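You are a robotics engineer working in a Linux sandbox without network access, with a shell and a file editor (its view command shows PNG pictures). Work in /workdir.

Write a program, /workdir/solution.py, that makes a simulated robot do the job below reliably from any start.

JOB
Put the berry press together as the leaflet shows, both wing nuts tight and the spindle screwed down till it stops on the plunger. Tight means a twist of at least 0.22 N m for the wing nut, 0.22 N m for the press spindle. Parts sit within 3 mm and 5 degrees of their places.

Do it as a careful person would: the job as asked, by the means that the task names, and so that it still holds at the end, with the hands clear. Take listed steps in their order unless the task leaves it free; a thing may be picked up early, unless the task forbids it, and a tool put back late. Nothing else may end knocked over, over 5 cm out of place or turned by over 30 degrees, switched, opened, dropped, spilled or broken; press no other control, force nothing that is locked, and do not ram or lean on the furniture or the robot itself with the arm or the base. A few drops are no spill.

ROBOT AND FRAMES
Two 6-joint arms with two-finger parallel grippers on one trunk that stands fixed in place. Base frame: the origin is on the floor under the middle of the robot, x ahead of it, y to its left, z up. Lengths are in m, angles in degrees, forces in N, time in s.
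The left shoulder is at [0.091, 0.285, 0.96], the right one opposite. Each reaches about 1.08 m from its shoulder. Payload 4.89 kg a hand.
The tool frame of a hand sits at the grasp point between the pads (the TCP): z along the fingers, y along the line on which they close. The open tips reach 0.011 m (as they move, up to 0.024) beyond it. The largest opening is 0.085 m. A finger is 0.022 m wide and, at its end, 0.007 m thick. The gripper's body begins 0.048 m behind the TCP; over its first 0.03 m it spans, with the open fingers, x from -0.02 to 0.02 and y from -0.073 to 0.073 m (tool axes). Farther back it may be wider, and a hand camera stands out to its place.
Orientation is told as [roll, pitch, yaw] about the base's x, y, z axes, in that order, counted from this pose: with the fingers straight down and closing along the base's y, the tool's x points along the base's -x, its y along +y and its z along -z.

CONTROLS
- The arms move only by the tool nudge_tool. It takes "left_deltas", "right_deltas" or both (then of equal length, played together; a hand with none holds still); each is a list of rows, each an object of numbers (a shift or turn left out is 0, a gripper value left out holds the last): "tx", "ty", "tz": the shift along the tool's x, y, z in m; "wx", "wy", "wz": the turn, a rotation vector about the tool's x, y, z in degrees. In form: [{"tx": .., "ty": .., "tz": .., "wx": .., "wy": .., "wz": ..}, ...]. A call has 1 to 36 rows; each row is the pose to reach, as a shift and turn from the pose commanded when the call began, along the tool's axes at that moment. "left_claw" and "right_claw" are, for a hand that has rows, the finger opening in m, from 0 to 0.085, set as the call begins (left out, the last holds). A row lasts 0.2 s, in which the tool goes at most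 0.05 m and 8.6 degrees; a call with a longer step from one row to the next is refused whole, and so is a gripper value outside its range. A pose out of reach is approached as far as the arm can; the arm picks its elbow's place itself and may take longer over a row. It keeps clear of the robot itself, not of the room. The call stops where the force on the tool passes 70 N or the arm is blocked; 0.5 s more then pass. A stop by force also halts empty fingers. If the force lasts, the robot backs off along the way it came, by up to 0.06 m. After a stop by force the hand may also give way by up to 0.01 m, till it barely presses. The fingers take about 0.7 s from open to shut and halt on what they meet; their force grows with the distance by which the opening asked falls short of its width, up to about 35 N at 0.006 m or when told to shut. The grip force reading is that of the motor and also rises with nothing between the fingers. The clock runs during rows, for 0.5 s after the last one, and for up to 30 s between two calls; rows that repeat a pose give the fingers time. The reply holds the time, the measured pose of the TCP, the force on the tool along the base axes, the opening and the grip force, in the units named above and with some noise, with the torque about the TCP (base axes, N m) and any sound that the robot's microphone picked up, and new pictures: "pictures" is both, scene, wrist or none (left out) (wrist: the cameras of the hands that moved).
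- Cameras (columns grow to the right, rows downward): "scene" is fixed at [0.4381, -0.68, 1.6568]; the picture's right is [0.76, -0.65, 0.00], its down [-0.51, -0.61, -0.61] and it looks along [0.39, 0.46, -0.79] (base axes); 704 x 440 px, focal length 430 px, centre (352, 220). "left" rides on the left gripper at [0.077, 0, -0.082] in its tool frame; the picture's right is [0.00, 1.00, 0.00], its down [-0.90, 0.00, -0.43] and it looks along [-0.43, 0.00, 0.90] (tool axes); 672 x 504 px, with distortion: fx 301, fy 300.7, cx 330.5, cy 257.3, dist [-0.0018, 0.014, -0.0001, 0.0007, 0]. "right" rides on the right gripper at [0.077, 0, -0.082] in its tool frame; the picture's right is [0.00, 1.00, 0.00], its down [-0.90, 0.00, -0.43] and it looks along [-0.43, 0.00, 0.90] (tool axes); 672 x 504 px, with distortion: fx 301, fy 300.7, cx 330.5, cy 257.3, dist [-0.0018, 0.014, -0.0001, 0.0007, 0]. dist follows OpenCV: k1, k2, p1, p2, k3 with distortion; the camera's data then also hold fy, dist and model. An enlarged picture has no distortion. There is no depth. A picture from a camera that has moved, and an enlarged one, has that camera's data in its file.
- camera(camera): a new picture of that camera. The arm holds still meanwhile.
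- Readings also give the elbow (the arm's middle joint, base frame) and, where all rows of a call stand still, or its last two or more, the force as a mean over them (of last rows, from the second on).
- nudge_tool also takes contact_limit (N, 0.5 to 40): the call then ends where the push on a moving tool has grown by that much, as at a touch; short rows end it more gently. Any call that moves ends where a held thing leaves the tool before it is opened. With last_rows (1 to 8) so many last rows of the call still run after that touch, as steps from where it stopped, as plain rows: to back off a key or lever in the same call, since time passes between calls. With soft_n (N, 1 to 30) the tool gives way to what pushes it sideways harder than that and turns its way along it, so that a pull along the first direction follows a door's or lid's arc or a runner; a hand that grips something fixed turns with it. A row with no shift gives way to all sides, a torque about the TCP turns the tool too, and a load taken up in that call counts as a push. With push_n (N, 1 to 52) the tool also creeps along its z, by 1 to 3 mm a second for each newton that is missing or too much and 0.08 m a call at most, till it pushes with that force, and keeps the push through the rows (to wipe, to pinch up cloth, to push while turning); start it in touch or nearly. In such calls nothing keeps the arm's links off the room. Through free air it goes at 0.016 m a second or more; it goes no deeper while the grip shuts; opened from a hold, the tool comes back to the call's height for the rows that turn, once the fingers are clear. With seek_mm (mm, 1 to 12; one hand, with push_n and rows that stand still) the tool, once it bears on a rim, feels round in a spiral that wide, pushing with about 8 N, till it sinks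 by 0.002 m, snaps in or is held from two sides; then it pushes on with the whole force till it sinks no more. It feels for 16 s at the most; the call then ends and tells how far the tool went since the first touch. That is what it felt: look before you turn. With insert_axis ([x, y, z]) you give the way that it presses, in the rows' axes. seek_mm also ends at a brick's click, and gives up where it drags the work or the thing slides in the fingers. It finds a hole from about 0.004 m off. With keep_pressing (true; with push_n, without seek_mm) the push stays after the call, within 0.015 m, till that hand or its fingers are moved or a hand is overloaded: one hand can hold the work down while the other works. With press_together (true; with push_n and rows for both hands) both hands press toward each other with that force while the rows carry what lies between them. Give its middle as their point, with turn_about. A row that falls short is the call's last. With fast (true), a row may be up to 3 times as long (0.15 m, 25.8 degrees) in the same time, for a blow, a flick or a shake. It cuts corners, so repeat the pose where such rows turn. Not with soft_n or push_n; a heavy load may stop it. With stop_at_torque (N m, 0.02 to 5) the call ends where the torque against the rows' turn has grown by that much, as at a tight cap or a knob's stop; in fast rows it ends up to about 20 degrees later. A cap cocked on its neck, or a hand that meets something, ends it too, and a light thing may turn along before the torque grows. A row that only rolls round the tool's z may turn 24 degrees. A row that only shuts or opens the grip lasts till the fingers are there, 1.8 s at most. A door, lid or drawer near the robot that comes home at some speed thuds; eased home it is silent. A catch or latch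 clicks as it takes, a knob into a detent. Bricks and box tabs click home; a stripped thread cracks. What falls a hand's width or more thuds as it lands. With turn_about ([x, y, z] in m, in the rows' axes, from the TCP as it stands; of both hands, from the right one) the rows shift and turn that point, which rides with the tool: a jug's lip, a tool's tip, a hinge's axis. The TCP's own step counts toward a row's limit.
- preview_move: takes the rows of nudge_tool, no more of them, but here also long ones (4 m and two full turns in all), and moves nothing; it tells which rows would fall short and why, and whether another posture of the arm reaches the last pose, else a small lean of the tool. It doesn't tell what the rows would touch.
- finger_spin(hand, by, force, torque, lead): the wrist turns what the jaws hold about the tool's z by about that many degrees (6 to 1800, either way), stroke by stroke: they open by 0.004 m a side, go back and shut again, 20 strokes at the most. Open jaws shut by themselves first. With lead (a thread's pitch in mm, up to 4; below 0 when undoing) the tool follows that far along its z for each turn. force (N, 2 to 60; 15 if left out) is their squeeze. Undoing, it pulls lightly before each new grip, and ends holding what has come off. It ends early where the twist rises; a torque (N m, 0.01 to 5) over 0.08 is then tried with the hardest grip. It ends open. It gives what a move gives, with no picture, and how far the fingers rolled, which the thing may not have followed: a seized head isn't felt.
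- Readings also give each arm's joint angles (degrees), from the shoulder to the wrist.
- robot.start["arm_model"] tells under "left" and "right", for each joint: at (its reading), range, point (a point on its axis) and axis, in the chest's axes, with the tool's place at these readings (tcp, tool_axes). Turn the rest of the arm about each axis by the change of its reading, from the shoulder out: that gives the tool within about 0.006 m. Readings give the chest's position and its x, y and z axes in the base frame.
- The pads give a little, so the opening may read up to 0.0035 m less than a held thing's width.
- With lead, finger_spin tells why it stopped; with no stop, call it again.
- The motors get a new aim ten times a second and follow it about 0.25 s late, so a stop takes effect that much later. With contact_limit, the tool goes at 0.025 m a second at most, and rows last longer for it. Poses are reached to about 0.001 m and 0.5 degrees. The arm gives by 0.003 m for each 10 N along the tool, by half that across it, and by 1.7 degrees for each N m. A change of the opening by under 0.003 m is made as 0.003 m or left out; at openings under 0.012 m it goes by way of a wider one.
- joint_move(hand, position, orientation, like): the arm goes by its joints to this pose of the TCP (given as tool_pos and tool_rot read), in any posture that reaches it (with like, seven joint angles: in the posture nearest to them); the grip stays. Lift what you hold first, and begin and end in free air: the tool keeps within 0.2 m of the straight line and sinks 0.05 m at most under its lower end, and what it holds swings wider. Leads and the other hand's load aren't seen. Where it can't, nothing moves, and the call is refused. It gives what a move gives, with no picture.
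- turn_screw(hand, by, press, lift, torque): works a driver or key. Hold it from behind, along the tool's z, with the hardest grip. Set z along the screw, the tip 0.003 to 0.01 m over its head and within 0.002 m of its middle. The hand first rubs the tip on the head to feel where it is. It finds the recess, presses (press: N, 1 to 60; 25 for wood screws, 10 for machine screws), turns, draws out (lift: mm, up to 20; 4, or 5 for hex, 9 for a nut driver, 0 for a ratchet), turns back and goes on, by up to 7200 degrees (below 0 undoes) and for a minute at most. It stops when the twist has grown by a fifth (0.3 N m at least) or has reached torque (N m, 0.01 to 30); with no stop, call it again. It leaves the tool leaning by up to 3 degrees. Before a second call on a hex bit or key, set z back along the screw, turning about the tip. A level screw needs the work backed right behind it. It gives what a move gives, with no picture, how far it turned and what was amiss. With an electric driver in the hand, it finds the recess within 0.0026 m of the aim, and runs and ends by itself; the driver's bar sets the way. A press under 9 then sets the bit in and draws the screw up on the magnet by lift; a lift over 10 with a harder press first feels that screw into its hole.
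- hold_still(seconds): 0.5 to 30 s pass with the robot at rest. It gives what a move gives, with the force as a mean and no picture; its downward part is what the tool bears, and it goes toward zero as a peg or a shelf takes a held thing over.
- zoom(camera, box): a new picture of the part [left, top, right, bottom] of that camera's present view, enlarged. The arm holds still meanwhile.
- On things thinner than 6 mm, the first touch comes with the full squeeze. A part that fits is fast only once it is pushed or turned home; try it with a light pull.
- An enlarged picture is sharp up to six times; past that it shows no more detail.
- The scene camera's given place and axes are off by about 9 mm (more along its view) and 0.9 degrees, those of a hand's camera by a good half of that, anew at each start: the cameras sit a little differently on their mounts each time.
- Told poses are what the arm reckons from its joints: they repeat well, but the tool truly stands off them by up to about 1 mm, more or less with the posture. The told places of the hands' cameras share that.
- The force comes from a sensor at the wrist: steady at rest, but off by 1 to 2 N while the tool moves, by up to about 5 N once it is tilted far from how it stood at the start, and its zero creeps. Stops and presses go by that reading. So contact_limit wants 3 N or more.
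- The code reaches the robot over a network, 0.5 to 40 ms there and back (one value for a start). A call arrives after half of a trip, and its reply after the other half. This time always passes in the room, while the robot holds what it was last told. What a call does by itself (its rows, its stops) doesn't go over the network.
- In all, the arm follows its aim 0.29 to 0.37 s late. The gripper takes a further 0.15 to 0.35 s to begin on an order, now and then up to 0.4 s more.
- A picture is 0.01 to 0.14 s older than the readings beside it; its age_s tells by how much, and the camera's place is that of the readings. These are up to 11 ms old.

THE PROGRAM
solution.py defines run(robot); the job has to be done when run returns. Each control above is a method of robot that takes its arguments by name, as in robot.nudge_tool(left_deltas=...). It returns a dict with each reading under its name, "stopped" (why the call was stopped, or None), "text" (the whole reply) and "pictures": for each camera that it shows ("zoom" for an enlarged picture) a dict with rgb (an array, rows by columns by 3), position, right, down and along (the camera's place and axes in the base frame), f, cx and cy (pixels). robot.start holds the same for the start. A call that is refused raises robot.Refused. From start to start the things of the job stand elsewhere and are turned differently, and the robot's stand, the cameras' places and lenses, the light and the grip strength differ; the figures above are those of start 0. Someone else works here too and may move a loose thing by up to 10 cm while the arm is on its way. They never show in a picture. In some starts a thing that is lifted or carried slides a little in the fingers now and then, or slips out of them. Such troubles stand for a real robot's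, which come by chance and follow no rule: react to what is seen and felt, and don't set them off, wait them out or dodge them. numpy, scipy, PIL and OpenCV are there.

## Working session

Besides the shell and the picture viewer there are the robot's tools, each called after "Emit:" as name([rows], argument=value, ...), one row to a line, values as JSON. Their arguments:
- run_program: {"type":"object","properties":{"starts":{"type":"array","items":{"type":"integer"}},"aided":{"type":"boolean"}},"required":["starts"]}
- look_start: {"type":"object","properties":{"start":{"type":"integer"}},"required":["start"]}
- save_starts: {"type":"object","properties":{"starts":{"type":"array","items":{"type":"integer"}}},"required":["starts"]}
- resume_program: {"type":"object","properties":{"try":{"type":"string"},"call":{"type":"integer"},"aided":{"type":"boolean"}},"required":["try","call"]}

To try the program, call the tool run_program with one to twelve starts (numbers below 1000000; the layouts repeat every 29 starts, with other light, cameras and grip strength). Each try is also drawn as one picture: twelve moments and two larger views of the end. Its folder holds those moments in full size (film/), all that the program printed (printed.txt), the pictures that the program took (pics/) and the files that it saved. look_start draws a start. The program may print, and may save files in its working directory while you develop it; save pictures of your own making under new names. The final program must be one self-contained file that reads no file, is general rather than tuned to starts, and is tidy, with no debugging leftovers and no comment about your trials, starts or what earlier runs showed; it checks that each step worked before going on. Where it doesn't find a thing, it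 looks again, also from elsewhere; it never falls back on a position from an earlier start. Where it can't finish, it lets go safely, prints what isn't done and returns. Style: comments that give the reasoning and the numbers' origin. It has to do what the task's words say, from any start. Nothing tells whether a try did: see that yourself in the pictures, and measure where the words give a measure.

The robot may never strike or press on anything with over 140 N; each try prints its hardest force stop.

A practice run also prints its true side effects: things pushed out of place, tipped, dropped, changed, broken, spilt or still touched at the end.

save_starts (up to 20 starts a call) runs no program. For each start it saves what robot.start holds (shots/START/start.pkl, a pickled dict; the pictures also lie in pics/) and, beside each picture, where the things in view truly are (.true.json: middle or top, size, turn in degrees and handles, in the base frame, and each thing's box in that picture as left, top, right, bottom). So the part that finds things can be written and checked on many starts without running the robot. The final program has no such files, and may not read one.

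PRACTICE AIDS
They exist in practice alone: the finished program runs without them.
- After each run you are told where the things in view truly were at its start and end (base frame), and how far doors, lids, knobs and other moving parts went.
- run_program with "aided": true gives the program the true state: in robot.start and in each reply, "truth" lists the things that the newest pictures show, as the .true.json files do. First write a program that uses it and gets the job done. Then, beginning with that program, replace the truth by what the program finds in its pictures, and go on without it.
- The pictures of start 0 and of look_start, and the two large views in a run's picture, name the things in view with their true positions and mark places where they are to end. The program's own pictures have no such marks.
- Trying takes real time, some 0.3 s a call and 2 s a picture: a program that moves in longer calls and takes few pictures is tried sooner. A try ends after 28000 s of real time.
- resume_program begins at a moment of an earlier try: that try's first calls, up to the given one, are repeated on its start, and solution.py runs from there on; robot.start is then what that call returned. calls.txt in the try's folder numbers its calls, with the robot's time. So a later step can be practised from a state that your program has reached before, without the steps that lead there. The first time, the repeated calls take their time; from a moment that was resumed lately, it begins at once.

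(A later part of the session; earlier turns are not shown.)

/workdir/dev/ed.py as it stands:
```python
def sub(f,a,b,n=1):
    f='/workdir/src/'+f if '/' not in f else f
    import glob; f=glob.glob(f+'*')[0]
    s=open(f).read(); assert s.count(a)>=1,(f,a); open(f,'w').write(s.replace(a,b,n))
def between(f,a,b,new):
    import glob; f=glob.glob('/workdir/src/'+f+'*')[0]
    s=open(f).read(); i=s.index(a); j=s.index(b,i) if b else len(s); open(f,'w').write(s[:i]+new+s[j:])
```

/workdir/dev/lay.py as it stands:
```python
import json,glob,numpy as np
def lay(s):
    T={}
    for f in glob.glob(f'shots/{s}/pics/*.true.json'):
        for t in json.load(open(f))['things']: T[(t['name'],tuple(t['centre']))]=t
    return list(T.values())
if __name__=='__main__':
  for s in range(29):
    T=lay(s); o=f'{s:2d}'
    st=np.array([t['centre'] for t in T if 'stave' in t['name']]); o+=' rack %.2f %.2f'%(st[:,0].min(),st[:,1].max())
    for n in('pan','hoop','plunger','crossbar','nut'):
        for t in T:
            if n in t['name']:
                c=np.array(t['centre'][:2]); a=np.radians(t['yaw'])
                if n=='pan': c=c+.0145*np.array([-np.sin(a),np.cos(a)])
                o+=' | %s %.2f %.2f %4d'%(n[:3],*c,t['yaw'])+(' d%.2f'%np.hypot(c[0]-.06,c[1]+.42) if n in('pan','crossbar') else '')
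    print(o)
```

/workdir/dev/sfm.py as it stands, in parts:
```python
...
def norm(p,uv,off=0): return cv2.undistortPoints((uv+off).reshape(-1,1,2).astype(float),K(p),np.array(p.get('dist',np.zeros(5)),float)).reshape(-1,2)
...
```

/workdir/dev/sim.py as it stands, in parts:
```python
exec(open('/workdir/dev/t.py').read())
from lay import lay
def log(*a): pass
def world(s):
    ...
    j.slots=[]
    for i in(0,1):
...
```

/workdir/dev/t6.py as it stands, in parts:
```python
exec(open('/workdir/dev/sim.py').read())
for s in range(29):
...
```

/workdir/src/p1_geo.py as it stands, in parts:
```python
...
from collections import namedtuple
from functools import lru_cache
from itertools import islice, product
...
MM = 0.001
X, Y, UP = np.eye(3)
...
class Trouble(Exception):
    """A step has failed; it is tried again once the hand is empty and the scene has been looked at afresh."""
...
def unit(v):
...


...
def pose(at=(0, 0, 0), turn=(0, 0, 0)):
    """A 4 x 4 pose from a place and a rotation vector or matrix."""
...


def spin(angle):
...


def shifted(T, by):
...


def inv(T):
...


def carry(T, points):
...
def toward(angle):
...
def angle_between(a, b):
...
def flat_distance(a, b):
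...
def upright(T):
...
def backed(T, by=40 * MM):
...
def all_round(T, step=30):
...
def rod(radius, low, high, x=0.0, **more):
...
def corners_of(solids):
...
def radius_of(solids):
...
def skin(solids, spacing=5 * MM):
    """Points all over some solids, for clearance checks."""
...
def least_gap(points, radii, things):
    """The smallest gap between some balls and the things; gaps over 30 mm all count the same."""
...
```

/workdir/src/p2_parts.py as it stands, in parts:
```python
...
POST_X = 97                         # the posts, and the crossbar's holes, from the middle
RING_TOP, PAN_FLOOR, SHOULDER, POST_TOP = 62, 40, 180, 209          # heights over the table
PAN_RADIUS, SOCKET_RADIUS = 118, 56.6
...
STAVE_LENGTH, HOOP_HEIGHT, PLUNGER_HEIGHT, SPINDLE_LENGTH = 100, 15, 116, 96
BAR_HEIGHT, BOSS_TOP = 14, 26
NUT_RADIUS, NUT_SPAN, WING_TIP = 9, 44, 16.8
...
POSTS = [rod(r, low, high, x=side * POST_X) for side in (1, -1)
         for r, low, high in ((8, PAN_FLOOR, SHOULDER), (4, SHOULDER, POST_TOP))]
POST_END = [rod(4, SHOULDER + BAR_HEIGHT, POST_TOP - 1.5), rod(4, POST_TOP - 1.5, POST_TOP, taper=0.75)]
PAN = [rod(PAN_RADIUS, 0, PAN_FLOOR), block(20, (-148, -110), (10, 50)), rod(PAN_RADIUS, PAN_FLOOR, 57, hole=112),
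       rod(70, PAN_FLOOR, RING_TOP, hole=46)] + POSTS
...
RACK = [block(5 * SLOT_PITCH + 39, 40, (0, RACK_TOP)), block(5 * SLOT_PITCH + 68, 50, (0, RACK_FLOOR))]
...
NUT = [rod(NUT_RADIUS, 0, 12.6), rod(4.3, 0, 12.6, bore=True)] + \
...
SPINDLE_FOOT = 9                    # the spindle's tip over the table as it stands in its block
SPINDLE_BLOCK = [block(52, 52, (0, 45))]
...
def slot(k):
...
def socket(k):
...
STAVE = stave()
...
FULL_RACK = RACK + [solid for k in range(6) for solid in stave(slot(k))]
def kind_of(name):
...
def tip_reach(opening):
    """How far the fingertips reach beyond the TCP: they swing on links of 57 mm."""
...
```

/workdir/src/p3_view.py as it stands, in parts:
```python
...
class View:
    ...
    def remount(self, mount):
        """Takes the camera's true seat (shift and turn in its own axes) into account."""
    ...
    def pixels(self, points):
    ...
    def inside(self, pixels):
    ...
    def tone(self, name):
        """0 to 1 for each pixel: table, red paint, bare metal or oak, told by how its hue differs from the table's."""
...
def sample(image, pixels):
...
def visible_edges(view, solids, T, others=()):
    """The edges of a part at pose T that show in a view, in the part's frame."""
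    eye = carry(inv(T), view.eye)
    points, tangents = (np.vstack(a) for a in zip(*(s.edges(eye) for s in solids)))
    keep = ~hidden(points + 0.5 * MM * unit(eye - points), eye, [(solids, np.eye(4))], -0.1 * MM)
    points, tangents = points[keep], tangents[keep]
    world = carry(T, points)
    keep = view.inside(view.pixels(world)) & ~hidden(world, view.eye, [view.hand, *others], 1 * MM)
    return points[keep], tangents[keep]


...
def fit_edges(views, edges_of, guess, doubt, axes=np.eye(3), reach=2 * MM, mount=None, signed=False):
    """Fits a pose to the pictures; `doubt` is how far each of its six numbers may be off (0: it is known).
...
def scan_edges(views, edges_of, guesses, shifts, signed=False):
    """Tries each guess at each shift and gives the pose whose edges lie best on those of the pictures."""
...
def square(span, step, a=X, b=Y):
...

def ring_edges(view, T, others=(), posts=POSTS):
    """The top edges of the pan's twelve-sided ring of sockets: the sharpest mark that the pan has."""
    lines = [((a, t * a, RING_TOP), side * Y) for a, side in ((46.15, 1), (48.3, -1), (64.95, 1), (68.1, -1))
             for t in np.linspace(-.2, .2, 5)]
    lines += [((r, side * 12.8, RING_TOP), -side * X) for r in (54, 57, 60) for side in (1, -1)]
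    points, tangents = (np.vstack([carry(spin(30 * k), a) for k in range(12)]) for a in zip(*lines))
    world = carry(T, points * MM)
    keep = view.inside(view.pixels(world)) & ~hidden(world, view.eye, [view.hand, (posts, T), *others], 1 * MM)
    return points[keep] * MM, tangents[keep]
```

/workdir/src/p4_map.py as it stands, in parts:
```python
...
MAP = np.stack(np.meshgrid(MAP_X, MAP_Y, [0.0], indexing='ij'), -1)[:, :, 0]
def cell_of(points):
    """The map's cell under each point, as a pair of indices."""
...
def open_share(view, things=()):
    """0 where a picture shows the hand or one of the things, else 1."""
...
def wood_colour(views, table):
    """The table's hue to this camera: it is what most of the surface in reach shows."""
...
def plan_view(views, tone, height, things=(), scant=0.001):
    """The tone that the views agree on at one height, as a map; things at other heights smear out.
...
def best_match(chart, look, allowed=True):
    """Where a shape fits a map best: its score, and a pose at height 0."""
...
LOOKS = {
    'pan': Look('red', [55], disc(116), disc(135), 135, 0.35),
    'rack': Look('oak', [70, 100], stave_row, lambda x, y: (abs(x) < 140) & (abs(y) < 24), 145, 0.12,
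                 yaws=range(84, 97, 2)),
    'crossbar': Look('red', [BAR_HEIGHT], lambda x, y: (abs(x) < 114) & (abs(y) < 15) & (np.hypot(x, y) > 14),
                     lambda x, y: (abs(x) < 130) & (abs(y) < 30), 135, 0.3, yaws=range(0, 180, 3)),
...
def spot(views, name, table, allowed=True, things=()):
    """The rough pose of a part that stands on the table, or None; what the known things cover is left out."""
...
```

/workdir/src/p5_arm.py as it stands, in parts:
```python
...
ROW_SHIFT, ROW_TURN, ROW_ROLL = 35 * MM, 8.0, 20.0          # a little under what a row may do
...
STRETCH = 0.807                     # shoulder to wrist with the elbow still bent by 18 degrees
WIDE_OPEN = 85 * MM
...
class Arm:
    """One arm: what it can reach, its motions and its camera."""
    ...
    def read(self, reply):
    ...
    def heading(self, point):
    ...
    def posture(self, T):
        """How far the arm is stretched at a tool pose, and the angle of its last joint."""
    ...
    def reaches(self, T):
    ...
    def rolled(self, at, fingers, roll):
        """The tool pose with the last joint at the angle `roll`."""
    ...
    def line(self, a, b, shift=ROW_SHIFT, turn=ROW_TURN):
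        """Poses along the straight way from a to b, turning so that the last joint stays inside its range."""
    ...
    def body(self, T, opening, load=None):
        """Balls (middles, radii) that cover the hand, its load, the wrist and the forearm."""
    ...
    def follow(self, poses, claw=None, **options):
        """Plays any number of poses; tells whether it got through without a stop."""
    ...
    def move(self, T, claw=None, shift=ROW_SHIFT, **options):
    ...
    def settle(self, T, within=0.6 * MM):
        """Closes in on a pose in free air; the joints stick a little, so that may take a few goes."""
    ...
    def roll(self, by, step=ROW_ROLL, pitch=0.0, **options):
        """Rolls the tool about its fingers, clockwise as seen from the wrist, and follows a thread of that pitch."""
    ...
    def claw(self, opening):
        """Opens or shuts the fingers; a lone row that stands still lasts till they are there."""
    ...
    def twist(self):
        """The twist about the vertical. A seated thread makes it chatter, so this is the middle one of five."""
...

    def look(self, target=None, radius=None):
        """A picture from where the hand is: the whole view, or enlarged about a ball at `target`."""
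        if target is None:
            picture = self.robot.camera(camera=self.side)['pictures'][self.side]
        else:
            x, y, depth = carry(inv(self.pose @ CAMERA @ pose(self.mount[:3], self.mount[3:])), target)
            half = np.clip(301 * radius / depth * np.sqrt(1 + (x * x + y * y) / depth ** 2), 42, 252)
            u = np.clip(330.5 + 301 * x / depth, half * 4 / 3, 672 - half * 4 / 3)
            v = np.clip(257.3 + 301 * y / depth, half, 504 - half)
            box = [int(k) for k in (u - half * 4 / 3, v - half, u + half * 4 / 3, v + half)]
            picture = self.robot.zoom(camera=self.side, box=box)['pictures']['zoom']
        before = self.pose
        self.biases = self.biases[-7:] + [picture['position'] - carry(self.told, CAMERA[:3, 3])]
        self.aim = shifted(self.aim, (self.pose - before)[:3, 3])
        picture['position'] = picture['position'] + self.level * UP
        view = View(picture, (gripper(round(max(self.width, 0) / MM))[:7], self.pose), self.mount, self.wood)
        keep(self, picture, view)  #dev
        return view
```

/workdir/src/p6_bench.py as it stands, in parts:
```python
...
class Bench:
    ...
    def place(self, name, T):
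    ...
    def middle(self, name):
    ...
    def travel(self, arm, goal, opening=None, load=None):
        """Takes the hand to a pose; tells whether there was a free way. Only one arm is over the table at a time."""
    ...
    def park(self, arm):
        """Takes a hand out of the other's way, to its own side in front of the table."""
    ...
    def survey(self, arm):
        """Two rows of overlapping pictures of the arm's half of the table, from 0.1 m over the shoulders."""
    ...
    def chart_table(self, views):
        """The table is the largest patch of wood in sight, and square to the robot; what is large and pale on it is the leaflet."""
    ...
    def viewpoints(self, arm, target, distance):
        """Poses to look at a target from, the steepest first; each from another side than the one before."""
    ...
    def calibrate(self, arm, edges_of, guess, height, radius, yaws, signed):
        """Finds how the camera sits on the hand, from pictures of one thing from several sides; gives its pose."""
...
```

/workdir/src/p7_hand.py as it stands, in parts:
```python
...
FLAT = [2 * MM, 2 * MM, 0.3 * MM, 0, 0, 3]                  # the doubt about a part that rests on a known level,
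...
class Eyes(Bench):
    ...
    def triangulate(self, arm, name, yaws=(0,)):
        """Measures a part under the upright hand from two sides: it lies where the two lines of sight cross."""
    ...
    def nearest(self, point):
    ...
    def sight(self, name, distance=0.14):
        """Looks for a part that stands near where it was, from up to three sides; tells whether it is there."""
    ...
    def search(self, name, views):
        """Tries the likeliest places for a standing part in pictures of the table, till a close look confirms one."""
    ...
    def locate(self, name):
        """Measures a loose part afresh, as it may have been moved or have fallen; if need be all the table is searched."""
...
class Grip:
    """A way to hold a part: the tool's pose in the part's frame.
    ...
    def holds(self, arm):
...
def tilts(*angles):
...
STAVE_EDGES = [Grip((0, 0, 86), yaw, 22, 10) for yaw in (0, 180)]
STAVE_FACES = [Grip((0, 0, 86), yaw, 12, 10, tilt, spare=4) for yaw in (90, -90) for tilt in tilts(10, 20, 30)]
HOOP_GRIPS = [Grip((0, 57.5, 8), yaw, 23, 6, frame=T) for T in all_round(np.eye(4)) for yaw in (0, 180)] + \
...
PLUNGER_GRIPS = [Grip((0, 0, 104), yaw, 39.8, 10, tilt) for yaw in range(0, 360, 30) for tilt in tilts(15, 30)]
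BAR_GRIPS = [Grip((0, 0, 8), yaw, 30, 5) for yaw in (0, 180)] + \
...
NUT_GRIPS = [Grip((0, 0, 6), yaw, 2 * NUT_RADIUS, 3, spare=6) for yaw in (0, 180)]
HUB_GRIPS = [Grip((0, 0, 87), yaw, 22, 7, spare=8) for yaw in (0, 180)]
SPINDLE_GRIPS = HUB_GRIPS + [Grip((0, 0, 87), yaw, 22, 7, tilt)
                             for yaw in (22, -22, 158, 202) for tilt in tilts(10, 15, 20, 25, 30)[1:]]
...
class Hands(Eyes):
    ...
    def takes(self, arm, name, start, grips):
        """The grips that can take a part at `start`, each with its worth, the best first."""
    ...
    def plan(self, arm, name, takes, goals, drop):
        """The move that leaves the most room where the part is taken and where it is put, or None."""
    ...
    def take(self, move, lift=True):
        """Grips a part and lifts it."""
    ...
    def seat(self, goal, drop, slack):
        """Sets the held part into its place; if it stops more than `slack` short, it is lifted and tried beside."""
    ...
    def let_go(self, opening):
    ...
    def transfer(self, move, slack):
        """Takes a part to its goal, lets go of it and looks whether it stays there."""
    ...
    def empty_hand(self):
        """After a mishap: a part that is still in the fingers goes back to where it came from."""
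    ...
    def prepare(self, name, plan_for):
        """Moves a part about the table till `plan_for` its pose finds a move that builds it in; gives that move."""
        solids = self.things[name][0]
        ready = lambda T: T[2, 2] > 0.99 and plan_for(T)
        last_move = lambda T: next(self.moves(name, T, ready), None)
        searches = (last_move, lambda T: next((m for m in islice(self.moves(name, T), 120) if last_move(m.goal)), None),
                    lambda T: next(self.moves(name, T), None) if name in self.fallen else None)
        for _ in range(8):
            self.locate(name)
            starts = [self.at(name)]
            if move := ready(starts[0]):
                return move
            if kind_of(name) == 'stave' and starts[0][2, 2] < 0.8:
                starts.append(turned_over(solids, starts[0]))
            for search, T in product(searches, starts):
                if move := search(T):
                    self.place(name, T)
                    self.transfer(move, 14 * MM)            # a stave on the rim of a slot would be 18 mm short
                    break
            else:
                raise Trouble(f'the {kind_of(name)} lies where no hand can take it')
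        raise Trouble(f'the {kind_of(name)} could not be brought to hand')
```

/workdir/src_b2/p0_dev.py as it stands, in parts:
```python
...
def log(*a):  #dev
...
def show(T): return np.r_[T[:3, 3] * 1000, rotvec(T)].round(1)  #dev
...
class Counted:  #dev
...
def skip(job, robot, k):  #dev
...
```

```bash
cd /workdir; cat > src/p8_job.py <<'EOF'


# ------------------------------------------------------------------------------------------------ the job

WORK_REACH = 0.862                  # from its foot, the right arm reaches this far with upright fingers over a post
DRAG_LOSS = 17 * MM                 # a pull moves the pan this much less than the hand, as arm and fingers give
HOOP_SEAT = 128                     # the hoop's groove takes the top 12 mm of the staves
STROKE_END = 160                    # a stroke ends with the last joint at minus this angle
TWIST = 0.36                        # N m: the 0.22 asked for, and a margin for the chatter and creep of the reading
ATTEMPTS = 8

# The grips for taking a part and for turning it, the opening and the rise that let the hand turn back, the pitch,
# the part's height over the table as it meets its thread and when it is home, and the drop from which it is put on.
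Thread = namedtuple('Thread', 'takes grips opening rise pitch start seat drop')
NUT_THREAD = Thread(NUT_GRIPS, NUT_GRIPS, 56 * MM, 0, 1.25 * MM, 202 * MM, (SHOULDER + BAR_HEIGHT) * MM, 15 * MM)
SPINDLE_THREAD = Thread(SPINDLE_GRIPS, HUB_GRIPS, 38 * MM, 24 * MM, 3 * MM, 167.5 * MM,
                        (PAN_FLOOR + PLUNGER_HEIGHT) * MM, 50 * MM)
PAN_ANY_WAY = [rod(PAN_RADIUS, 0, POST_TOP)]                # the pan, while it isn't known where its posts are


def must(T, name):
    if T is None:
        raise Trouble(f'the {name} was not found')
    return T


def orient_pan(T, views):
    """The ring looks the same every 30 degrees; the posts and the spout tell which way the pan faces."""
    def shows(S, tone, points):
        total = 0.0
        for view in views:
            at = view.pixels(carry(S, np.array(points) * MM))[None]
            total += (sample(view.tone(tone), at) * sample(open_share(view), at) * view.inside(at)).sum()
        return total

    posts = [(side * POST_X, 0, z) for side in (1, -1) for z in range(SHOULDER, POST_TOP, 3)]
    T = max((T @ spin(30 * k) for k in range(6)), key=lambda S: shows(S, 'metal', posts))
    return max((T, T @ spin(180)), key=lambda S: shows(S, 'red', [(0, -r, 40) for r in range(128, 146, 3)]))


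class Job(Hands):
    """The leaflet's steps. Each can be begun again after a mishap."""

    def __init__(self, robot):
        super().__init__(robot)
        self.done = []                          # the parts that are built in

    def find_pan(self):
        """Finds the table's height and the pan, and calibrates the right camera on it; gives the survey."""
        arm, views = self.right, self.survey(self.right)
        arm.learn_wood(views, arm.base[2] - 0.2)
        # Only at the table's true height do all pictures put the thin hoop in one place and at its size.
        self.table = max(arm.base[2] - np.arange(0.14, 0.32, 0.01),
                         key=lambda z: best_match(plan_view(views, 'metal', z + HOOP_HEIGHT * MM), LOOKS['hoop'])[0])
        self.things['pan'] = (PAN_ANY_WAY, must(spot(views, 'pan', self.table), 'pan'))
        T, close = self.calibrate(arm, ring_edges, self.at('pan'), RING_TOP * MM, 70 * MM, range(0, 30, 3), True)
        self.table = T[2, 3]
        for view in views:
            view.remount(arm.mount)
        self.things['pan'] = (PAN, orient_pan(T, views + close))
        return views

    def find_racks(self, views):
        """Finds the two racks of staves, and calibrates the left camera on the front one."""
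        arm, yaws = self.left, (-2, -1, 0, 1, 2)
        for name in ('rack 0', 'rack 1'):
            self.things[name] = (FULL_RACK, must(spot(views, 'rack', self.table, self.room() > 35 * MM), 'rack'))
        front, rear = sorted(('rack 0', 'rack 1'), key=lambda name: self.at(name)[0, 3])
        edges_of = lambda name: lambda v, S: visible_edges(v, FULL_RACK, S, self.others(name, 'table'))
        T, close = self.calibrate(arm, edges_of(front), self.at(front), 60 * MM, 110 * MM, yaws, False)
        for view in views:
            view.remount(arm.mount)
        guesses = [pose([*self.at(rear)[:2, 3], T[2, 3]], T[:3, :3]) @ spin(a) for a in yaws]
        S = scan_edges(views, edges_of(rear), guesses, square(15 * MM, 1.5 * MM))
        S, quality, _ = fit_edges(views + close, edges_of(rear), S, FLAT)
        log('rack', show(S), quality)  #dev
        if quality < 0.3:
            raise Trouble('the second rack was not found')
        arm.level += self.table - T[2, 3]
        arm.aim = shifted(arm.aim, (self.table - T[2, 3]) * UP)
        for name, rack in ((front, T), (rear, S)):
            self.things[name] = (RACK, shifted(rack, (self.table - rack[2, 3]) * UP))
        self.slots = [self.at(name) @ slot(k) for name in (front, rear) for k in range(6)]
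        for k, T in enumerate(self.slots):
            self.place(f'stave {k}', T)

    def look_round(self):
        """Finds the table and all parts."""
        if self.things:
            self.park(self.busy)
            self.things = {}
        right = self.find_pan()
        left = self.survey(self.left)
        self.left.learn_wood(left, self.table)
        self.chart_table(right + left)
        self.find_racks(left)
        # Till the rest is known, the hands keep above the tallest of it, as if the table were that much higher.
        self.place('table', pose((self.table + PLUNGER_HEIGHT * MM) * UP))
        for name in ('hoop', 'crossbar', 'plunger', 'spindle', 'wing nut 0', 'wing nut 1'):
            if not (self.search(name, right + left)
                    or self.search(name, self.survey(self.left) + self.survey(self.right))):
                raise Trouble(f'the {kind_of(name)} was not found')
            if name == 'spindle':
                self.things['block'] = (SPINDLE_BLOCK, shifted(upright(self.at(name)), -SPINDLE_FOOT * MM * UP))
        self.place('table', pose(self.table * UP))
        for name, (solids, T) in self.things.items(): name[:5] != 'stave' and log(name, show(T))  #dev

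    def sight_pan(self):
        """Measures the pan afresh by its ring, and with it all that is built on it; tells whether it was found."""
        arm, old, views, quality = self.right, self.at('pan'), [], 0.0
        built = {name: inv(old) @ self.at(name) for name in self.done}
        hiding = lambda T: [(self.things[name][0], T @ S) for name, S in built.items()] + [(POSTS, T)] * bool(built)
        edges_of = lambda view, T: ring_edges(view, T, hiding(T))
        ring = old[:3, 3] + RING_TOP * MM * UP
        self.things['pan'] = (PAN_ANY_WAY, old)
        try:
            for S in self.viewpoints(arm, ring, 0.26):
                if len(views) < 3 and self.travel(arm, S, WIDE_OPEN):
                    views.append(arm.look(ring, 0.15))
        finally:
            self.things['pan'] = (PAN, old)
        for span in (18 * MM, 105 * MM):                    # nudged by a hand, or moved by someone
            if views and quality < 0.45:
                T = scan_edges(views, edges_of, [old @ spin(a) for a in range(-15, 15, 3)], square(span, 1.5 * MM), True)
                T, quality, _ = fit_edges(views, edges_of, T, FLAT, signed=True)
                log('pan', views[0].n, show(T), 'moved', ((T - old)[:3, 3] * 1000).round(1), round(quality, 2))  #dev
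        if quality >= 0.45:
            T = shifted(T, (self.table - T[2, 3]) * UP)
            self.place('pan', T if built else orient_pan(T, views))
            for name, S in built.items():
                self.place(name, T @ S)
        return quality >= 0.45

    def pan_reach(self, T):
        """How far from the right arm's foot the farthest work on the pan lies."""
        posts, foot = carry(T, np.outer([1, -1], POST_X * MM * X)), self.right.base
        return max(*flat_distance(posts, foot), flat_distance(T[:3, 3], foot) + SOCKET_RADIUS * MM)

    def drag_plan(self):
        """The shortest free pull that brings the pan in reach: the shut hand's poses at its ends, the pan's goal."""
        arm, T = self.right, self.at('pan')
        room, others, outline = self.room('pan'), self.others('pan', 'table'), carry(T, corners_of(PAN[:2]))

        def clearance(pull):
            return min(*(least_gap(*arm.body(S, 0), [(POSTS, T)]) for S in pull[:2]),
                       *(self.gap(arm, S, 0, ignore=['pan']) for S in pull[1:]))

        for length, aside in product(np.arange(0.02, 0.2, 0.01), tilts(12, 24, 36, 48, 60)):
            way = toward(arm.heading(T[:3, 3]) + 180 + aside)
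            goal = shifted(T, length * way)
            if self.pan_reach(goal) > WORK_REACH - 8 * MM or room[cell_of(goal[:3, 3])] < (PAN_RADIUS - 3) * MM:
                continue
            gaps = [least_gap(outline + s * way, 0, others) for s in np.linspace(0, length, 8)]
            if min(gaps) < min(12 * MM, gaps[0] - MM):
                continue
            # The shut fingers meet the ring's inner wall 33 mm from its middle, with their tips 8 mm over its floor.
            hook = T[:3, 3] + 33 * MM * way + (PAN_FLOOR * MM + 8 * MM + tip_reach(0)) * UP
            hooks = [arm.rolled(hook, -UP, roll) for roll in range(-150, 151, 15)]
            pull = max(([shifted(S, s * way) for s in (-10 * MM, 0, length + DRAG_LOSS)] for S in hooks), key=clearance)
            if clearance(pull) > 6 * MM and arm.reaches(backed(pull[0])):
                return pull[0], pull[2], goal
        raise Trouble('the pan is out of reach and hemmed in')

    def draw_pan_near(self):
        """Slides the pan along the table till the right hand reaches all of it with the fingers straight down."""
        arm = self.right
        for _ in range(4):
            if self.pan_reach(self.at('pan')) < WORK_REACH:
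                return
            start, end, goal = self.drag_plan()
            log('DRAG', show(start), show(end))  #dev
            arm.claw(0)
            if not self.travel(arm, backed(start)):
                raise Trouble('there is no free way to the pan')
            if arm.move(start, contact_limit=8):
                arm.move(end, shift=6 * MM)
                self.place('pan', shifted(goal, (arm.pose - end)[:3, 3] * [1, 1, 0]))
                arm.move(shifted(arm.aim, -15 * MM * unit((end - start)[:3, 3])))
            arm.move(shifted(arm.aim, (start[2, 3] + 0.2 - arm.aim[2, 3]) * UP))
            if not self.sight_pan():
                raise Trouble('the pan was not found')
        raise Trouble('the pan would not slide')

    def planner(self, name, grips, goals, drop):
        """A function that plans the right hand's move to one of the goals for a part at any pose."""
        return lambda T: self.plan(self.right, name, self.takes(self.right, name, T, grips), goals, drop)

    def sits(self, name, goal):
        """Whether a part is within the job's 3 mm and 5 degrees of its place."""
        T = self.at(name)
        return np.linalg.norm((T - goal)[:3, 3]) < 3 * MM and angle_between(T[:3, 2], UP) < 5

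    def install(self, name, grips, goals, drop, slack):
        self.locate(name)
        if not self.sits(name, goals[0]):                   # a part that slips over its place may well drop into it
            self.transfer(self.prepare(name, self.planner(name, grips, goals, drop)), slack)
            if name in self.fallen or not self.sits(name, goals[0]):
                self.fallen[name] = goals[0]
                raise Trouble(f'the {kind_of(name)} does not sit in its place')
        self.fallen.pop(name, None)
        self.done.append(name)

    def set_stave(self, k):
        """Fills a socket: with a fallen stave if there is one, else with the nearest that the right hand can take."""
        self.draw_pan_near()
        way = (STAVE_FACES if k % 6 else STAVE_EDGES, all_round(self.at('pan') @ socket(k), 180), 28 * MM)
        loose = sorted((name for name in self.things if kind_of(name) == 'stave' and name not in self.done),
                       key=lambda name: (name not in self.fallen, flat_distance(self.middle(name), self.right.base)))
        handy = (name for name in loose if name in self.fallen or self.planner(name, *way)(self.at(name)))
        self.install(next(handy, loose[0]), *way, 12 * MM)  # on the ring, it would stop 22 mm short

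    def set_on_axis(self, name, grips, height, step, drop, slack):
        """Puts a part on the pan's axis, `height` mm over the table; it fits turned by any multiple of `step`."""
        self.install(name, grips, all_round(self.at('pan') @ pose(height * MM * UP), step), drop, slack)

    def regrip(self, name, thread, look):
        """Lets go of a part on its thread, turns the hand back as far as the wrist goes and grips it again."""
        arm = self.right
        now = upright(arm.pose @ inv(self.held))
        self.place(name, pose([*self.at(name)[:2, 3], now[2, 3]], now[:3, :3]))
        arm.claw(thread.opening)
        self.held, self.fallen[name] = None, self.at(name)
        if thread.rise:
            clear = backed(arm.aim, thread.rise)
            over = backed(self.at(name) @ thread.grips[0].pose, thread.rise)[:3, 3]
            over = arm.rolled(over, -UP, arm.posture(clear)[1])
            arm.follow(arm.line(arm.aim, clear, 12 * MM) + arm.line(clear, over))
        if look:
            self.triangulate(arm, name, range(-36, 13, 6))  # the part may have lagged behind the fingers
        poses = [upright(self.at(name)) @ grip.pose for grip in thread.grips]
        T = max((S for S in poses if arm.reaches(S)), key=lambda S: arm.posture(S)[1])
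        arm.roll(arm.posture(arm.aim)[1] - arm.posture(T)[1])
        if thread.rise:
            arm.settle(backed(T, thread.rise), 2 * MM)
            if not arm.move(T, contact_limit=6):
                raise Trouble(f'the hand was stopped at the {kind_of(name)}')
        arm.settle(T, 0.9 * MM)
        arm.claw(0)
        if not thread.grips[0].holds(arm):
            raise Trouble(f'the {kind_of(name)} is not on its thread')
        self.held = inv(upright(self.at(name))) @ arm.pose

    def tighten(self):
        """Turns on in small steps; tells whether the twist reached its mark."""
        arm = self.right
        zero = arm.twist()
        for turned in np.arange(0, arm.posture(arm.aim)[1] + STROKE_END, 2.5):
            arm.roll(2.5)
            if arm.torque[2] - zero > 0.75 * TWIST and arm.twist() - zero > TWIST:
                return True
            if turned % 60 == 57.5 and arm.twist() - zero < 0.06:           # it still runs free
                break
        return False

    def screw(self, name, thread):
        """Screws the held part down, a stroke of the wrist at a time, till it is tight on its seat."""
        arm, firm, calm = self.right, False, False
        for stroke in range(int(3 * (thread.start - thread.seat) / thread.pitch) + 8):
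            self.regrip(name, thread, look=not calm or stroke % 4 == 0)
            gap = self.at(name)[2, 3] - self.table - thread.seat
            log('STROKE', stroke, 'over seat %.1f' % (gap * 1000))  #dev
            if firm and gap < 3 * MM:
                firm = calm = False
                if self.tighten():
                    self.place(name, upright(arm.pose @ inv(self.held)))
                    self.let_go(thread.opening)
                    self.triangulate(arm, name, range(-30, 31, 6))  #dev
                    return
            else:
                before, step = arm.force, ROW_ROLL if gap > 2 * MM + thread.pitch else 10
                firm = not arm.roll(arm.posture(arm.aim)[1] + STROKE_END, step, thread.pitch, stop_at_torque=0.12)
                calm = not firm and np.linalg.norm(arm.force - before) < 5
        raise Trouble(f'the {kind_of(name)} did not come tight')

    def pinpoint(self, name):
        """Measures what a part is to be screwed to, from just over it; gives a point on its axis."""
        arm = self.right
        if not self.travel(arm, arm.rolled(self.middle(name) + 65 * MM * UP, -UP, -60), WIDE_OPEN):
            raise Trouble(f'there is no free way to the {name}')
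        self.triangulate(arm, name)
        return self.at(name)[:3, 3]

    def fasten(self, name, thread, onto):
        """Puts a part on the thread of the thing `onto`, unless it is there already, and screws it tight."""
        planner = lambda axis: self.planner(name, thread.takes, all_round(pose([*axis[:2], self.table + thread.start])),
                                            thread.drop)
        self.locate(name)
        T, axis = self.at(name), self.at(onto)[:3, 3]
        if flat_distance(T[:3, 3], axis) < 4 * MM and T[2, 2] > 0.98 and T[2, 3] > self.table + thread.seat - 4 * MM:
            self.place(name, upright(T))
            self.take(must(self.planner(name, thread.grips, [upright(T)], 0)(upright(T)), 'grip'), lift=False)
        else:
            self.prepare(name, planner(axis))
            self.take(must(planner(self.pinpoint(onto))(self.at(name)), 'grip'))
            self.seat(self.move.goal, thread.drop, thread.drop / 3)
        self.screw(name, thread)
        self.move = None
        self.fallen.pop(name)
        self.done.append(name)

    def set_nut(self, k):
        self.things['post'] = (POST_END, self.at('pan') @ pose((1 - 2 * k) * POST_X * MM * X))
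        try:
            self.fasten(f'wing nut {k}', NUT_THREAD, 'post')
        finally:
            del self.things['post']

    def recover(self, thorough):
        """After a mishap: frees the hand and measures the pan again, if `thorough` also what stands about."""
        self.empty_hand()
        if self.slots:
            self.sight_pan()
        for name in list(self.things) if thorough else ():
            if kind_of(name) in LOOKS.keys() - {'pan', 'rack'} and name not in self.done and name not in self.fallen:
                self.sight(name)

    def steps(self):
        # The staves by the posts come first, while the fingers still have room beside them. Each drop clears what the
        # part goes over or into, and each slack is about half of how far short it would stop on top of that.
        return [('finding the parts', self.look_round)] + \
               [(f'stave {n + 1}', partial(self.set_stave, k))
                for n, k in enumerate((0, 6, 1, 2, 3, 4, 5, 7, 8, 9, 10, 11))] + \
               [('the hoop', partial(self.set_on_axis, 'hoop', HOOP_GRIPS, HOOP_SEAT, 30, 20 * MM, 6 * MM)),
                ('the plunger', partial(self.set_on_axis, 'plunger', PLUNGER_GRIPS, PAN_FLOOR, 30, 115 * MM, 12 * MM)),
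                ('the crossbar', partial(self.set_on_axis, 'crossbar', BAR_GRIPS, SHOULDER, 180, 38 * MM, 12 * MM)),
                ('the first wing nut', partial(self.set_nut, 0)), ('the second wing nut', partial(self.set_nut, 1)),
                ('the spindle', partial(self.fasten, 'spindle', SPINDLE_THREAD, 'crossbar')),
                ('clearing the hands', lambda: self.park(self.busy))]


def run(robot):
    robot = Counted(robot)  #dev
    job, mishaps = Job(robot), (Trouble, ValueError, robot.Refused)     # ValueError: there was nothing to choose from
    steps = job.steps()
    for k, (name, step) in enumerate(steps):
        if skip(job, robot, k): continue  #dev
        for attempt in range(ATTEMPTS):
            try:
                if attempt:
                    job.recover(thorough=attempt % 3 == 2)
                step()
                break
            except mishaps as mishap:
                log('MISHAP', name, attempt, 'call', robot.n, mishap, '' if isinstance(mishap, Trouble) else traceback.format_exc())  #dev
                print(f'At {name}: {mishap}.')
        else:
            for clear in (job.empty_hand, lambda: job.park(job.busy)):
                with suppress(*mishaps):
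                    clear()
            print('Gave up. Not done:', ', '.join(name for name, _ in steps[k:-1]) or name)
            return
    print('The press is assembled.')
EOF
python - <<'EOF'
exec(open('/workdir/dev/ed.py').read())
sub('p1','from functools import lru_cache','from contextlib import suppress\nfrom functools import lru_cache, partial')
sub('p3','def ring_edges(view, T, others=(), posts=POSTS):','def ring_edges(view, T, others=()):')
sub('p3','[view.hand, (posts, T), *others]','[view.hand, *others]')
sub('p5','''    def look(self, target=None''','''    def learn_wood(self, views, table):
        self.wood = wood_colour(views, table)
        for view in views:
            view.wood = self.wood

    def look(self, target=None''')
sub('p7','''        for _ in range(8):
            self.locate(name)
            starts''','''        for _ in range(8):
            starts''')
sub('p7','''18 mm short
                    break''','''18 mm short
                    self.locate(name)
                    break''')
EOF
grep -n "def seat" -A32 src_b2/p7*.py; grep -h "^short" runs/026*/log.txt | sort | uniq -c | sort -k3 -n | awk '{printf "%s×%s ", $3,$1}'
```

```text
271:    def seat(self, arm, name, grip, goal, drop, slack=3 * MM):
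272-        """Sets the held part into its place from `drop` above; if it bears on a rim, it is lifted and tried beside."""
273-        self.bring(arm, name, grip, shifted(goal, drop * UP))
274-        short = None
275-        for offset in PECKS:
276-            if short is not None:
277-                arm.move(shifted(arm.aim, 3 * MM * UP))
278-                arm.settle(shifted(goal, offset + (short + 3 * MM) * UP) @ self.held)
279-            short = self.lower(arm, shifted(goal, offset))
280-            self.check_grip(arm, name, grip)
281-            if short < slack:
282-                self.things[name] = (self.things[name][0], shifted(goal, offset))
283-                return
284-        raise Trouble(f'the {kind_of(name)} would not go into its place')
285-
286-    def let_go(self, arm, grip):
287-        arm.claw(grip.opening)
288-        self.held = None
289-        arm.move(backed(arm.aim), shift=15 * MM)
290-
291-    def transfer(self, arm, name, grip, goal, lift, drop, slack=3 * MM):
292-        """Takes a part to a goal and lets go of it; tells whether it is seen there afterwards."""
293-        log('TRANSFER', arm.side, name, show(self.at(name)), '->', show(goal), 'grip', show(grip.pose))  #dev
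294-        if not self.take(arm, name, grip, lift):
295-            return False
296-        self.seat(arm, name, grip, goal, drop, slack)
297-        self.let_go(arm, grip)
298-        return self.refit(arm, name, 2.5 * MM, ROLLING, least=0.3)
299-
300-
-2.4×1 -2.3×1 -1.8×1 -1.7×5 -1.6×3 -1.5×4 -1.4×3 -1.3×3 -1.2×8 -1.1×7 -1.0×6 -0.9×4 -0.8×4 -0.7×3 -0.6×3 -0.5×4 -0.4×4 -0.3×4 -0.2×2 -0.0×1 0.0×1 0.1×3 0.2×2 0.3×4 0.4×2 0.5×1 0.6×5 0.8×2 1.1×1 1.5×2 1.9×1 2.2×1 2.4×1 2.5×1 3.2×1 3.4×1 3.8×2 3.9×1 4.0×1 4.1×1 4.5×1 4.8×1 5.3×1 6.0×1 6.5×1 6.8×1 7.3×1 7.7×1 7.8×1 7.9×1 8.5×1 9.3×1 10.1×1 11.0×1 11.1×2 12.2×1 14.0×1 14.1×1 14.4×1 16.1×1 20.9×2 21.1×3 21.3×1 21.4×1 21.5×1 21.6×1 21.7×1 21.8×1 21.9×1 22.0×2 22.1×2 
```

```bash
cd /workdir; for r in runs/026*; do echo == $r; grep -v "^   [rl] " $r/log.txt | awk '/^TRANSFER|^in hand/{n=$2" "$3" "$4} /^short/{ if ($2>2.0) {s=s" "$2} else if (s!="") s=s" "$2 } /^refit/{ if (s!="") {print n, "short", s, "|", $0; s=""} }' | sed 's/  */ /g' | cut -c1-200; done
```

```text
== runs/026_start0
== runs/026_start1
hand stave 6 short 2.4 | refit stave 6 48 [ 861.8 -172. 779.2 0.4 -0.2 3.7] moved [ 0.1 1.6 -0. ] 0.96
== runs/026_start10
== runs/026_start2
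== runs/026_start6
hand stave 5 short 22.1 22.0 22.1 21.6 22.0 21.7 21.8 21.5 21.9 0.3 | refit stave 5 56 [ 822.9 -231.6 779.1 -0.3 0.3 150.7] moved [-0.1 -3. -0.3] 0.97
hand stave 9 short 2.2 | refit stave 9 68 [ 770.7 -146.6 778.8 0.5 0.3 90.7] moved [-2. 0.4 -0.6] 0.9
== runs/026_start7
hand stave 1 short 14.4 -1.0 | refit stave 1 36 [ 728.1 -174.2 780. 0.1 -0.2 157. ] moved [-1.7 0.3 -0.1] 0.98
hand stave 2 short 21.3 16.1 -0.4 | refit stave 2 40 [ 836.5 -190.7 780. -0.9 -0.2 -172.9] moved [ 1.1 -0.7 -0.1] 0.9
hand stave 10 short 20.9 21.1 -0.6 | refit stave 10 80 [ 786.5 -253.1 780.3 0.1 0.1 96.8] moved [ 0.5 -0.2 0.2] 0.97
== runs/026_start8
hand stave 2 short 2.5 | refit stave 2 40 [ 829.8 -214.9 780.3 0.1 0.4 120.7] moved [-1. -1.2 0.2] 0.98
hand stave 3 short 21.4 21.1 20.9 21.1 -0.8 | refit stave 3 44 [ 851.3 -194. 780.3 0.3 0. 150.2] moved [ 0.6 -0. 0.2] 0.98
== runs/026_start9
```

```bash
cd /workdir; grep -h -B6 "^short" runs/026_start2/log.txt | grep -v "^   [rl] \|^--" | sed 's/  */ /g' | cut -c1-150 | awk '/^short/{ if ($2>2.0) {print p2; print p1; print $0} } {p2=p1; p1=$0}' | head -20; grep -c "^short" runs/026*/log.txt;  for r in runs/026*; do echo $r $(grep -h "^short" $r/log.txt | awk '{print $2}'); done
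```

```text
runs/026_start0/log.txt:26
runs/026_start1/log.txt:21
runs/026_start10/log.txt:2
runs/026_start2/log.txt:18
runs/026_start6/log.txt:35
runs/026_start7/log.txt:23
runs/026_start8/log.txt:17
runs/026_start9/log.txt:0
runs/026_start0 -1.1 -1.1 -1.1 -1.8 -1.6 0.6 0.3 -1.0 -1.5 -0.3 0.1 -0.4 -1.2 0.8 0.5 -1.0 -0.5 0.1 -1.1 -1.2 -1.2 -1.7 0.3 1.5 -0.2 1.1
runs/026_start1 -1.7 -1.5 -1.2 -1.1 2.4 -1.3 -1.4 1.5 11.1 14.1 8.5 11.1 9.3 12.2 11.0 14.0 7.9 10.1 7.8 7.3 7.7
runs/026_start10 -0.5 -0.5
runs/026_start2 -1.2 -0.9 -1.4 -1.0 -0.4 -0.7 -2.3 -0.3 -0.6 -0.6 -1.2 0.1 -0.8 -1.2 -1.5 -1.6 0.8 0.4
runs/026_start6 -0.9 -1.2 -0.9 -0.8 -1.0 -1.7 22.1 22.0 22.1 21.6 22.0 21.7 21.8 21.5 21.9 0.3 -0.7 -1.0 2.2 0.6 -0.0 1.9 4.1 5.3 4.0 6.0 3.8 4.8 3.8 6.8 3.9 6.5 3.2 4.5 3.4
runs/026_start7 -1.1 14.4 -1.0 21.3 16.1 -0.4 0.3 0.2 0.6 -1.1 -0.4 -1.3 -1.5 0.2 -0.3 20.9 21.1 -0.6 -0.2 -1.4 -1.6 -1.7 -0.3
runs/026_start8 -0.5 -2.4 2.5 21.4 21.1 20.9 21.1 -0.8 -1.3 0.6 -0.9 0.6 -0.7 -0.8 0.4 0.0 -1.7
runs/026_start9
```

```bash
cd /workdir; grep -v "^   [rl] " runs/026_start6/log.txt | sed 's/  */ /g' | cut -c1-170 | grep -n "stave 5" -A3 | head -40;  grep -v "^   [rl] " runs/026_start7/log.txt | sed 's/  */ /g' | cut -c1-170 | grep "stave 2\|stave 10" -A2 | head -60
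```

```text
74:TRANSFER right stave 5 [750.3 200.1 747.4 0. 0. 89.9] -> [ 823. -231.1 779.4 0. 0. 150.9] grip [ -0. 2.4 99.8 122. 122. -10.7]
75:refit stave 5 53 [750.3 201.5 747.1 0. 0. 89.4] moved [-0. 1.4 -0.3] 0.93
76:in hand stave 5 54 [-1.1 0.7 2. 0.4 -0.5 0.1] 0.89
77:in hand stave 5 55 [ 0.3 -0.1 0.2 0. -2.1 0.3] 0.7
78-short 22.1
79-short 22.0
80-short 22.1
--
88:refit stave 5 56 [ 822.9 -231.6 779.1 -0.3 0.3 150.7] moved [-0.1 -3. -0.3] 0.97
89-TRANSFER right stave 7 [870. 47.9 747.4 0. 0. 90. ] -> [ 822.2 -174.6 779.4 0. 0. 30.9] grip [ -0. 2.4 99.8 122. 122. -10.7]
90-refit stave 7 57 [869.9 49.3 747.1 0. 0. 89.5] moved [-0.1 1.4 -0.4] 0.92
91-in hand stave 7 58 [-1.3 0.5 1.7 0.2 -0.7 0.1] 0.89
TRANSFER right stave 2 [750.5 86.4 748.1 0. 0. 89.9] -> [ 836.7 -190. 780.1 -0. -0. -173.1] grip [ -0. 0. 100. 127.3 127.3 -0. ]
refit stave 2 37 [750.3 85.4 747.8 0. 0. 90.1] moved [-0.2 -1. -0.2] 0.97
in hand stave 2 38 [ 0.2 -0.4 0.7 -0.2 -0.7 -0.1] 0.9
in hand stave 2 39 [ 0.4 -0.1 -0.5 -0.3 2.2 0.1] 0.94
short 21.3
short 16.1
--
refit stave 2 40 [ 836.5 -190.7 780. -0.9 -0.2 -172.9] moved [ 1.1 -0.7 -0.1] 0.9
TRANSFER right stave 3 [750.6 124.4 748.1 0. 0. 89.9] -> [ 825.8 -162.8 780.1 0. 0. 36.9] grip [ -0. 0. 100. 127.3 127.3 -0. ]
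refit stave 3 41 [750.3 123.2 747.8 0. 0. 90. ] moved [-0.2 -1.2 -0.3] 0.99
--
TRANSFER left stave 10 [870.3 162.2 748.1 0. 0. 90. ] -> [750.3 10.4 748.1 0. 0. 89.9] grip [ 0. -0. 99.7 -180. 0. 0. ]
refit stave 10 69 [870.7 162.4 748. 0. 0. 90.1] moved [ 0.3 0.2 -0.1] 0.98
in hand stave 10 70 [ 0.3 -0.1 -0.3 0.2 -0.6 -0. ] 0.95
in hand stave 10 71 [ 0.1 0.1 -0.2 0. -0.2 0.1] 0.97
short 0.2
refit stave 10 72 [750.1 10.3 748.1 0.2 -0.1 90. ] moved [-0.3 -0.1 0. ] 0.95
TRANSFER left stave 11 [870.4 200.2 748.1 0. 0. 90. ] -> [750.5 86.4 748.1 0. 0. 89.9] grip [ -0. 0. 100. 127.3 127.3 -0. ]
refit stave 11 73 [870.3 200.4 748.1 0. 0. 90. ] moved [-0.1 0.2 0.1] 0.98
--
TRANSFER right stave 10 [750.1 10.3 748.1 0.2 -0.1 90. ] -> [ 787.3 -252.9 780.1 0. 0. 96.9] grip [ -0. 0. 100. 127.3 127.3 -0. ]
refit stave 10 77 [749.4 9.3 747.8 0.2 -0.1 89.8] moved [-0.7 -1. -0.2] 0.95
in hand stave 10 78 [-0.3 -0.8 0.5 -0.4 -0.8 0. ] 0.89
in hand stave 10 79 [ 0.6 -0. -0.2 -0.2 2.6 -0. ] 0.97
short 20.9
short 21.1
--
refit stave 10 80 [ 786.5 -253.1 780.3 0.1 0.1 96.8] moved [ 0.5 -0.2 0.2] 0.97
TRANSFER right stave 11 [749.2 87. 748.4 0.1 0.1 89.9] -> [ 814.5 -242. 780.1 0. 0. 126.9] grip [ -0. 0. 100. 127.3 127.3 -0. ]
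refit stave 11 81 [749.1 85.9 748.1 0.1 0.1 89.9] moved [-0.1 -1.1 -0.3] 0.96
```

```bash
cd /workdir; python - <<'EOF'
exec(open('/workdir/dev/ed.py').read())
sub('p8','''        """Whether a part is within the job's 3 mm and 5 degrees of its place."""''','''        """Whether a part is in its place. One picture tells that to 3 mm, and there is no other rest so near."""''')
sub('p8','[:3, 3]) < 3 * MM and angle_between','[:3, 3]) < 5 * MM and angle_between')
EOF
cat > dev/dry.py <<'EOF'
# dry.py layouts... : kinematic dry run with perfect perception
exec(open('/workdir/dev/sim.py').read())
VERB='-v' in sys.argv
def log(*a):
    if VERB: print(*a)
STAT={}
def play(self,poses,claw=None,**o):
    for T in poses:
        if self.posture(T)[0]>STRETCH+.008 or abs(self.posture(T)[1])>171: STAT['far']=STAT.get('far',0)+1; log('FAR',self.posture(T))
    self.told=self.aim=poses[-1]; self.stopped=None; STAT['rows']=STAT.get('rows',0)+len(poses)+2.5; STAT['calls']=STAT.get('calls',0)+1
    if claw is not None: self.width=claw if claw>0 else getattr(self,'gw',0)
Arm.play=play; Arm.look=lambda *a,**k:None; Grip.holds=lambda s,a:True
class Dry(Job):
    def refit(s,*a,**k): return True
    def triangulate(s,*a,**k): return True
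    def sight(s,name,*a,**k):
        arm=s.nearest(s.middle(name))
        return any(s.travel(arm,T,.085) for T in islice(s.viewpoints(arm,s.middle(name),.16+radius_of(s.things[name][0])),3))
    def hunt(s,*a): return True
    def sight_pan(s): return s.sight("pan")
    def take(s,move,lift=True): move.arm.gw=move.grip.width; s.mv.append(move.arm.side[0]+move.name[0]); Job.take(s,move,lift)
    def in_hand(s,*a): pass
    def lower(s,goal): s.move.arm.move(goal@s.held); return 0
    def tighten(s): return True
    def screw(s,name,th):
        s.regrip(name,th,False); s.place(name,shifted(s.at(name),(th.seat-th.start)*UP)); s.let_go(th.opening)
def setup(s,seed=None):
    j=world(s); j.__class__=Dry; j.mv=[]; STAT.clear()
    for k,T in enumerate(j.slots): j.things[f'stave {k}']=(STAVE,T)
    rng=np.random.default_rng(s if seed is None else seed)
    nuts=[t for t in lay(s) if 'nut' in t['name']]
    for k in range(2):
        if k<len(nuts) and seed is None: p,yaw=np.r_[nuts[k]['centre'][:2],.74],nuts[k]['yaw']
        else:
            ok=(j.room()>.024)&(MAP[...,0]<j.x0+.3)&(abs(MAP[...,1]-j.y0+.05)<.17); p=MAP[ok][rng.integers(ok.sum())]+.74*UP; yaw=rng.uniform(0,360)
        j.things[f'wing nut {k}']=(NUT,pose(p,yaw*UP)@pose([0,12*MM,NUT_RADIUS*MM],90*X))
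    if seed is not None: shake(j,rng)
    return j
def dry(s,seed=None):
    t=time.time(); j=setup(s,seed); msg='ok'
    try:
        for name,step in j.steps()[1:]: step()
    except Trouble as e: msg='FAIL '+name+': '+str(e)
    print(s,seed,msg,' '.join(j.mv).replace('rs ','+').replace('ls ','-'),STAT,'%.0fs'%(time.time()-t),flush=True); return j
def shake(j,rng):
    for n in ('hoop','plunger','crossbar'):
        S,T=j.things[n]
        for _ in range(50):
            U=shifted(T,rng.uniform(.03,.1)*toward(rng.uniform(0,360)))@spin(rng.uniform(-30,30)); P=carry(U,skin(S))
            if least_gap(P,np.zeros(len(P)),j.others(n,'table'))>.012 and P[:,0].min()>j.x0-.1 and P[:,1].min()>j.y0-1.04: j.things[n]=(S,U); break
if sys.argv[0].endswith('dry.py'):
    for a in sys.argv[1:]:
        if a!='-v': dry(*map(int,a.split(':')))
EOF
export OMP_NUM_THREADS=1; (timeout 500 python dev/dry.py 22 28 25 26 > /tmp/a.txt 2>&1 &  timeout 500 python dev/dry.py 13 6 7 0 > /tmp/b.txt 2>&1; wait); cat /tmp/a.txt /tmp/b.txt
```

```text
22 None ok +++++++++++++rh rp rc lw rw rw lw rw rw rs {'rows': 2316.0, 'calls': 264} 297s
28 None ok ++++++++++++-+rh rp rc lw rw lw rw rs {'rows': 2287.5, 'calls': 251} 114s
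13 None ok +++++++++++-+-+rh rp rc lw rw lw rw rs {'rows': 2442.5, 'calls': 275} 142s
```

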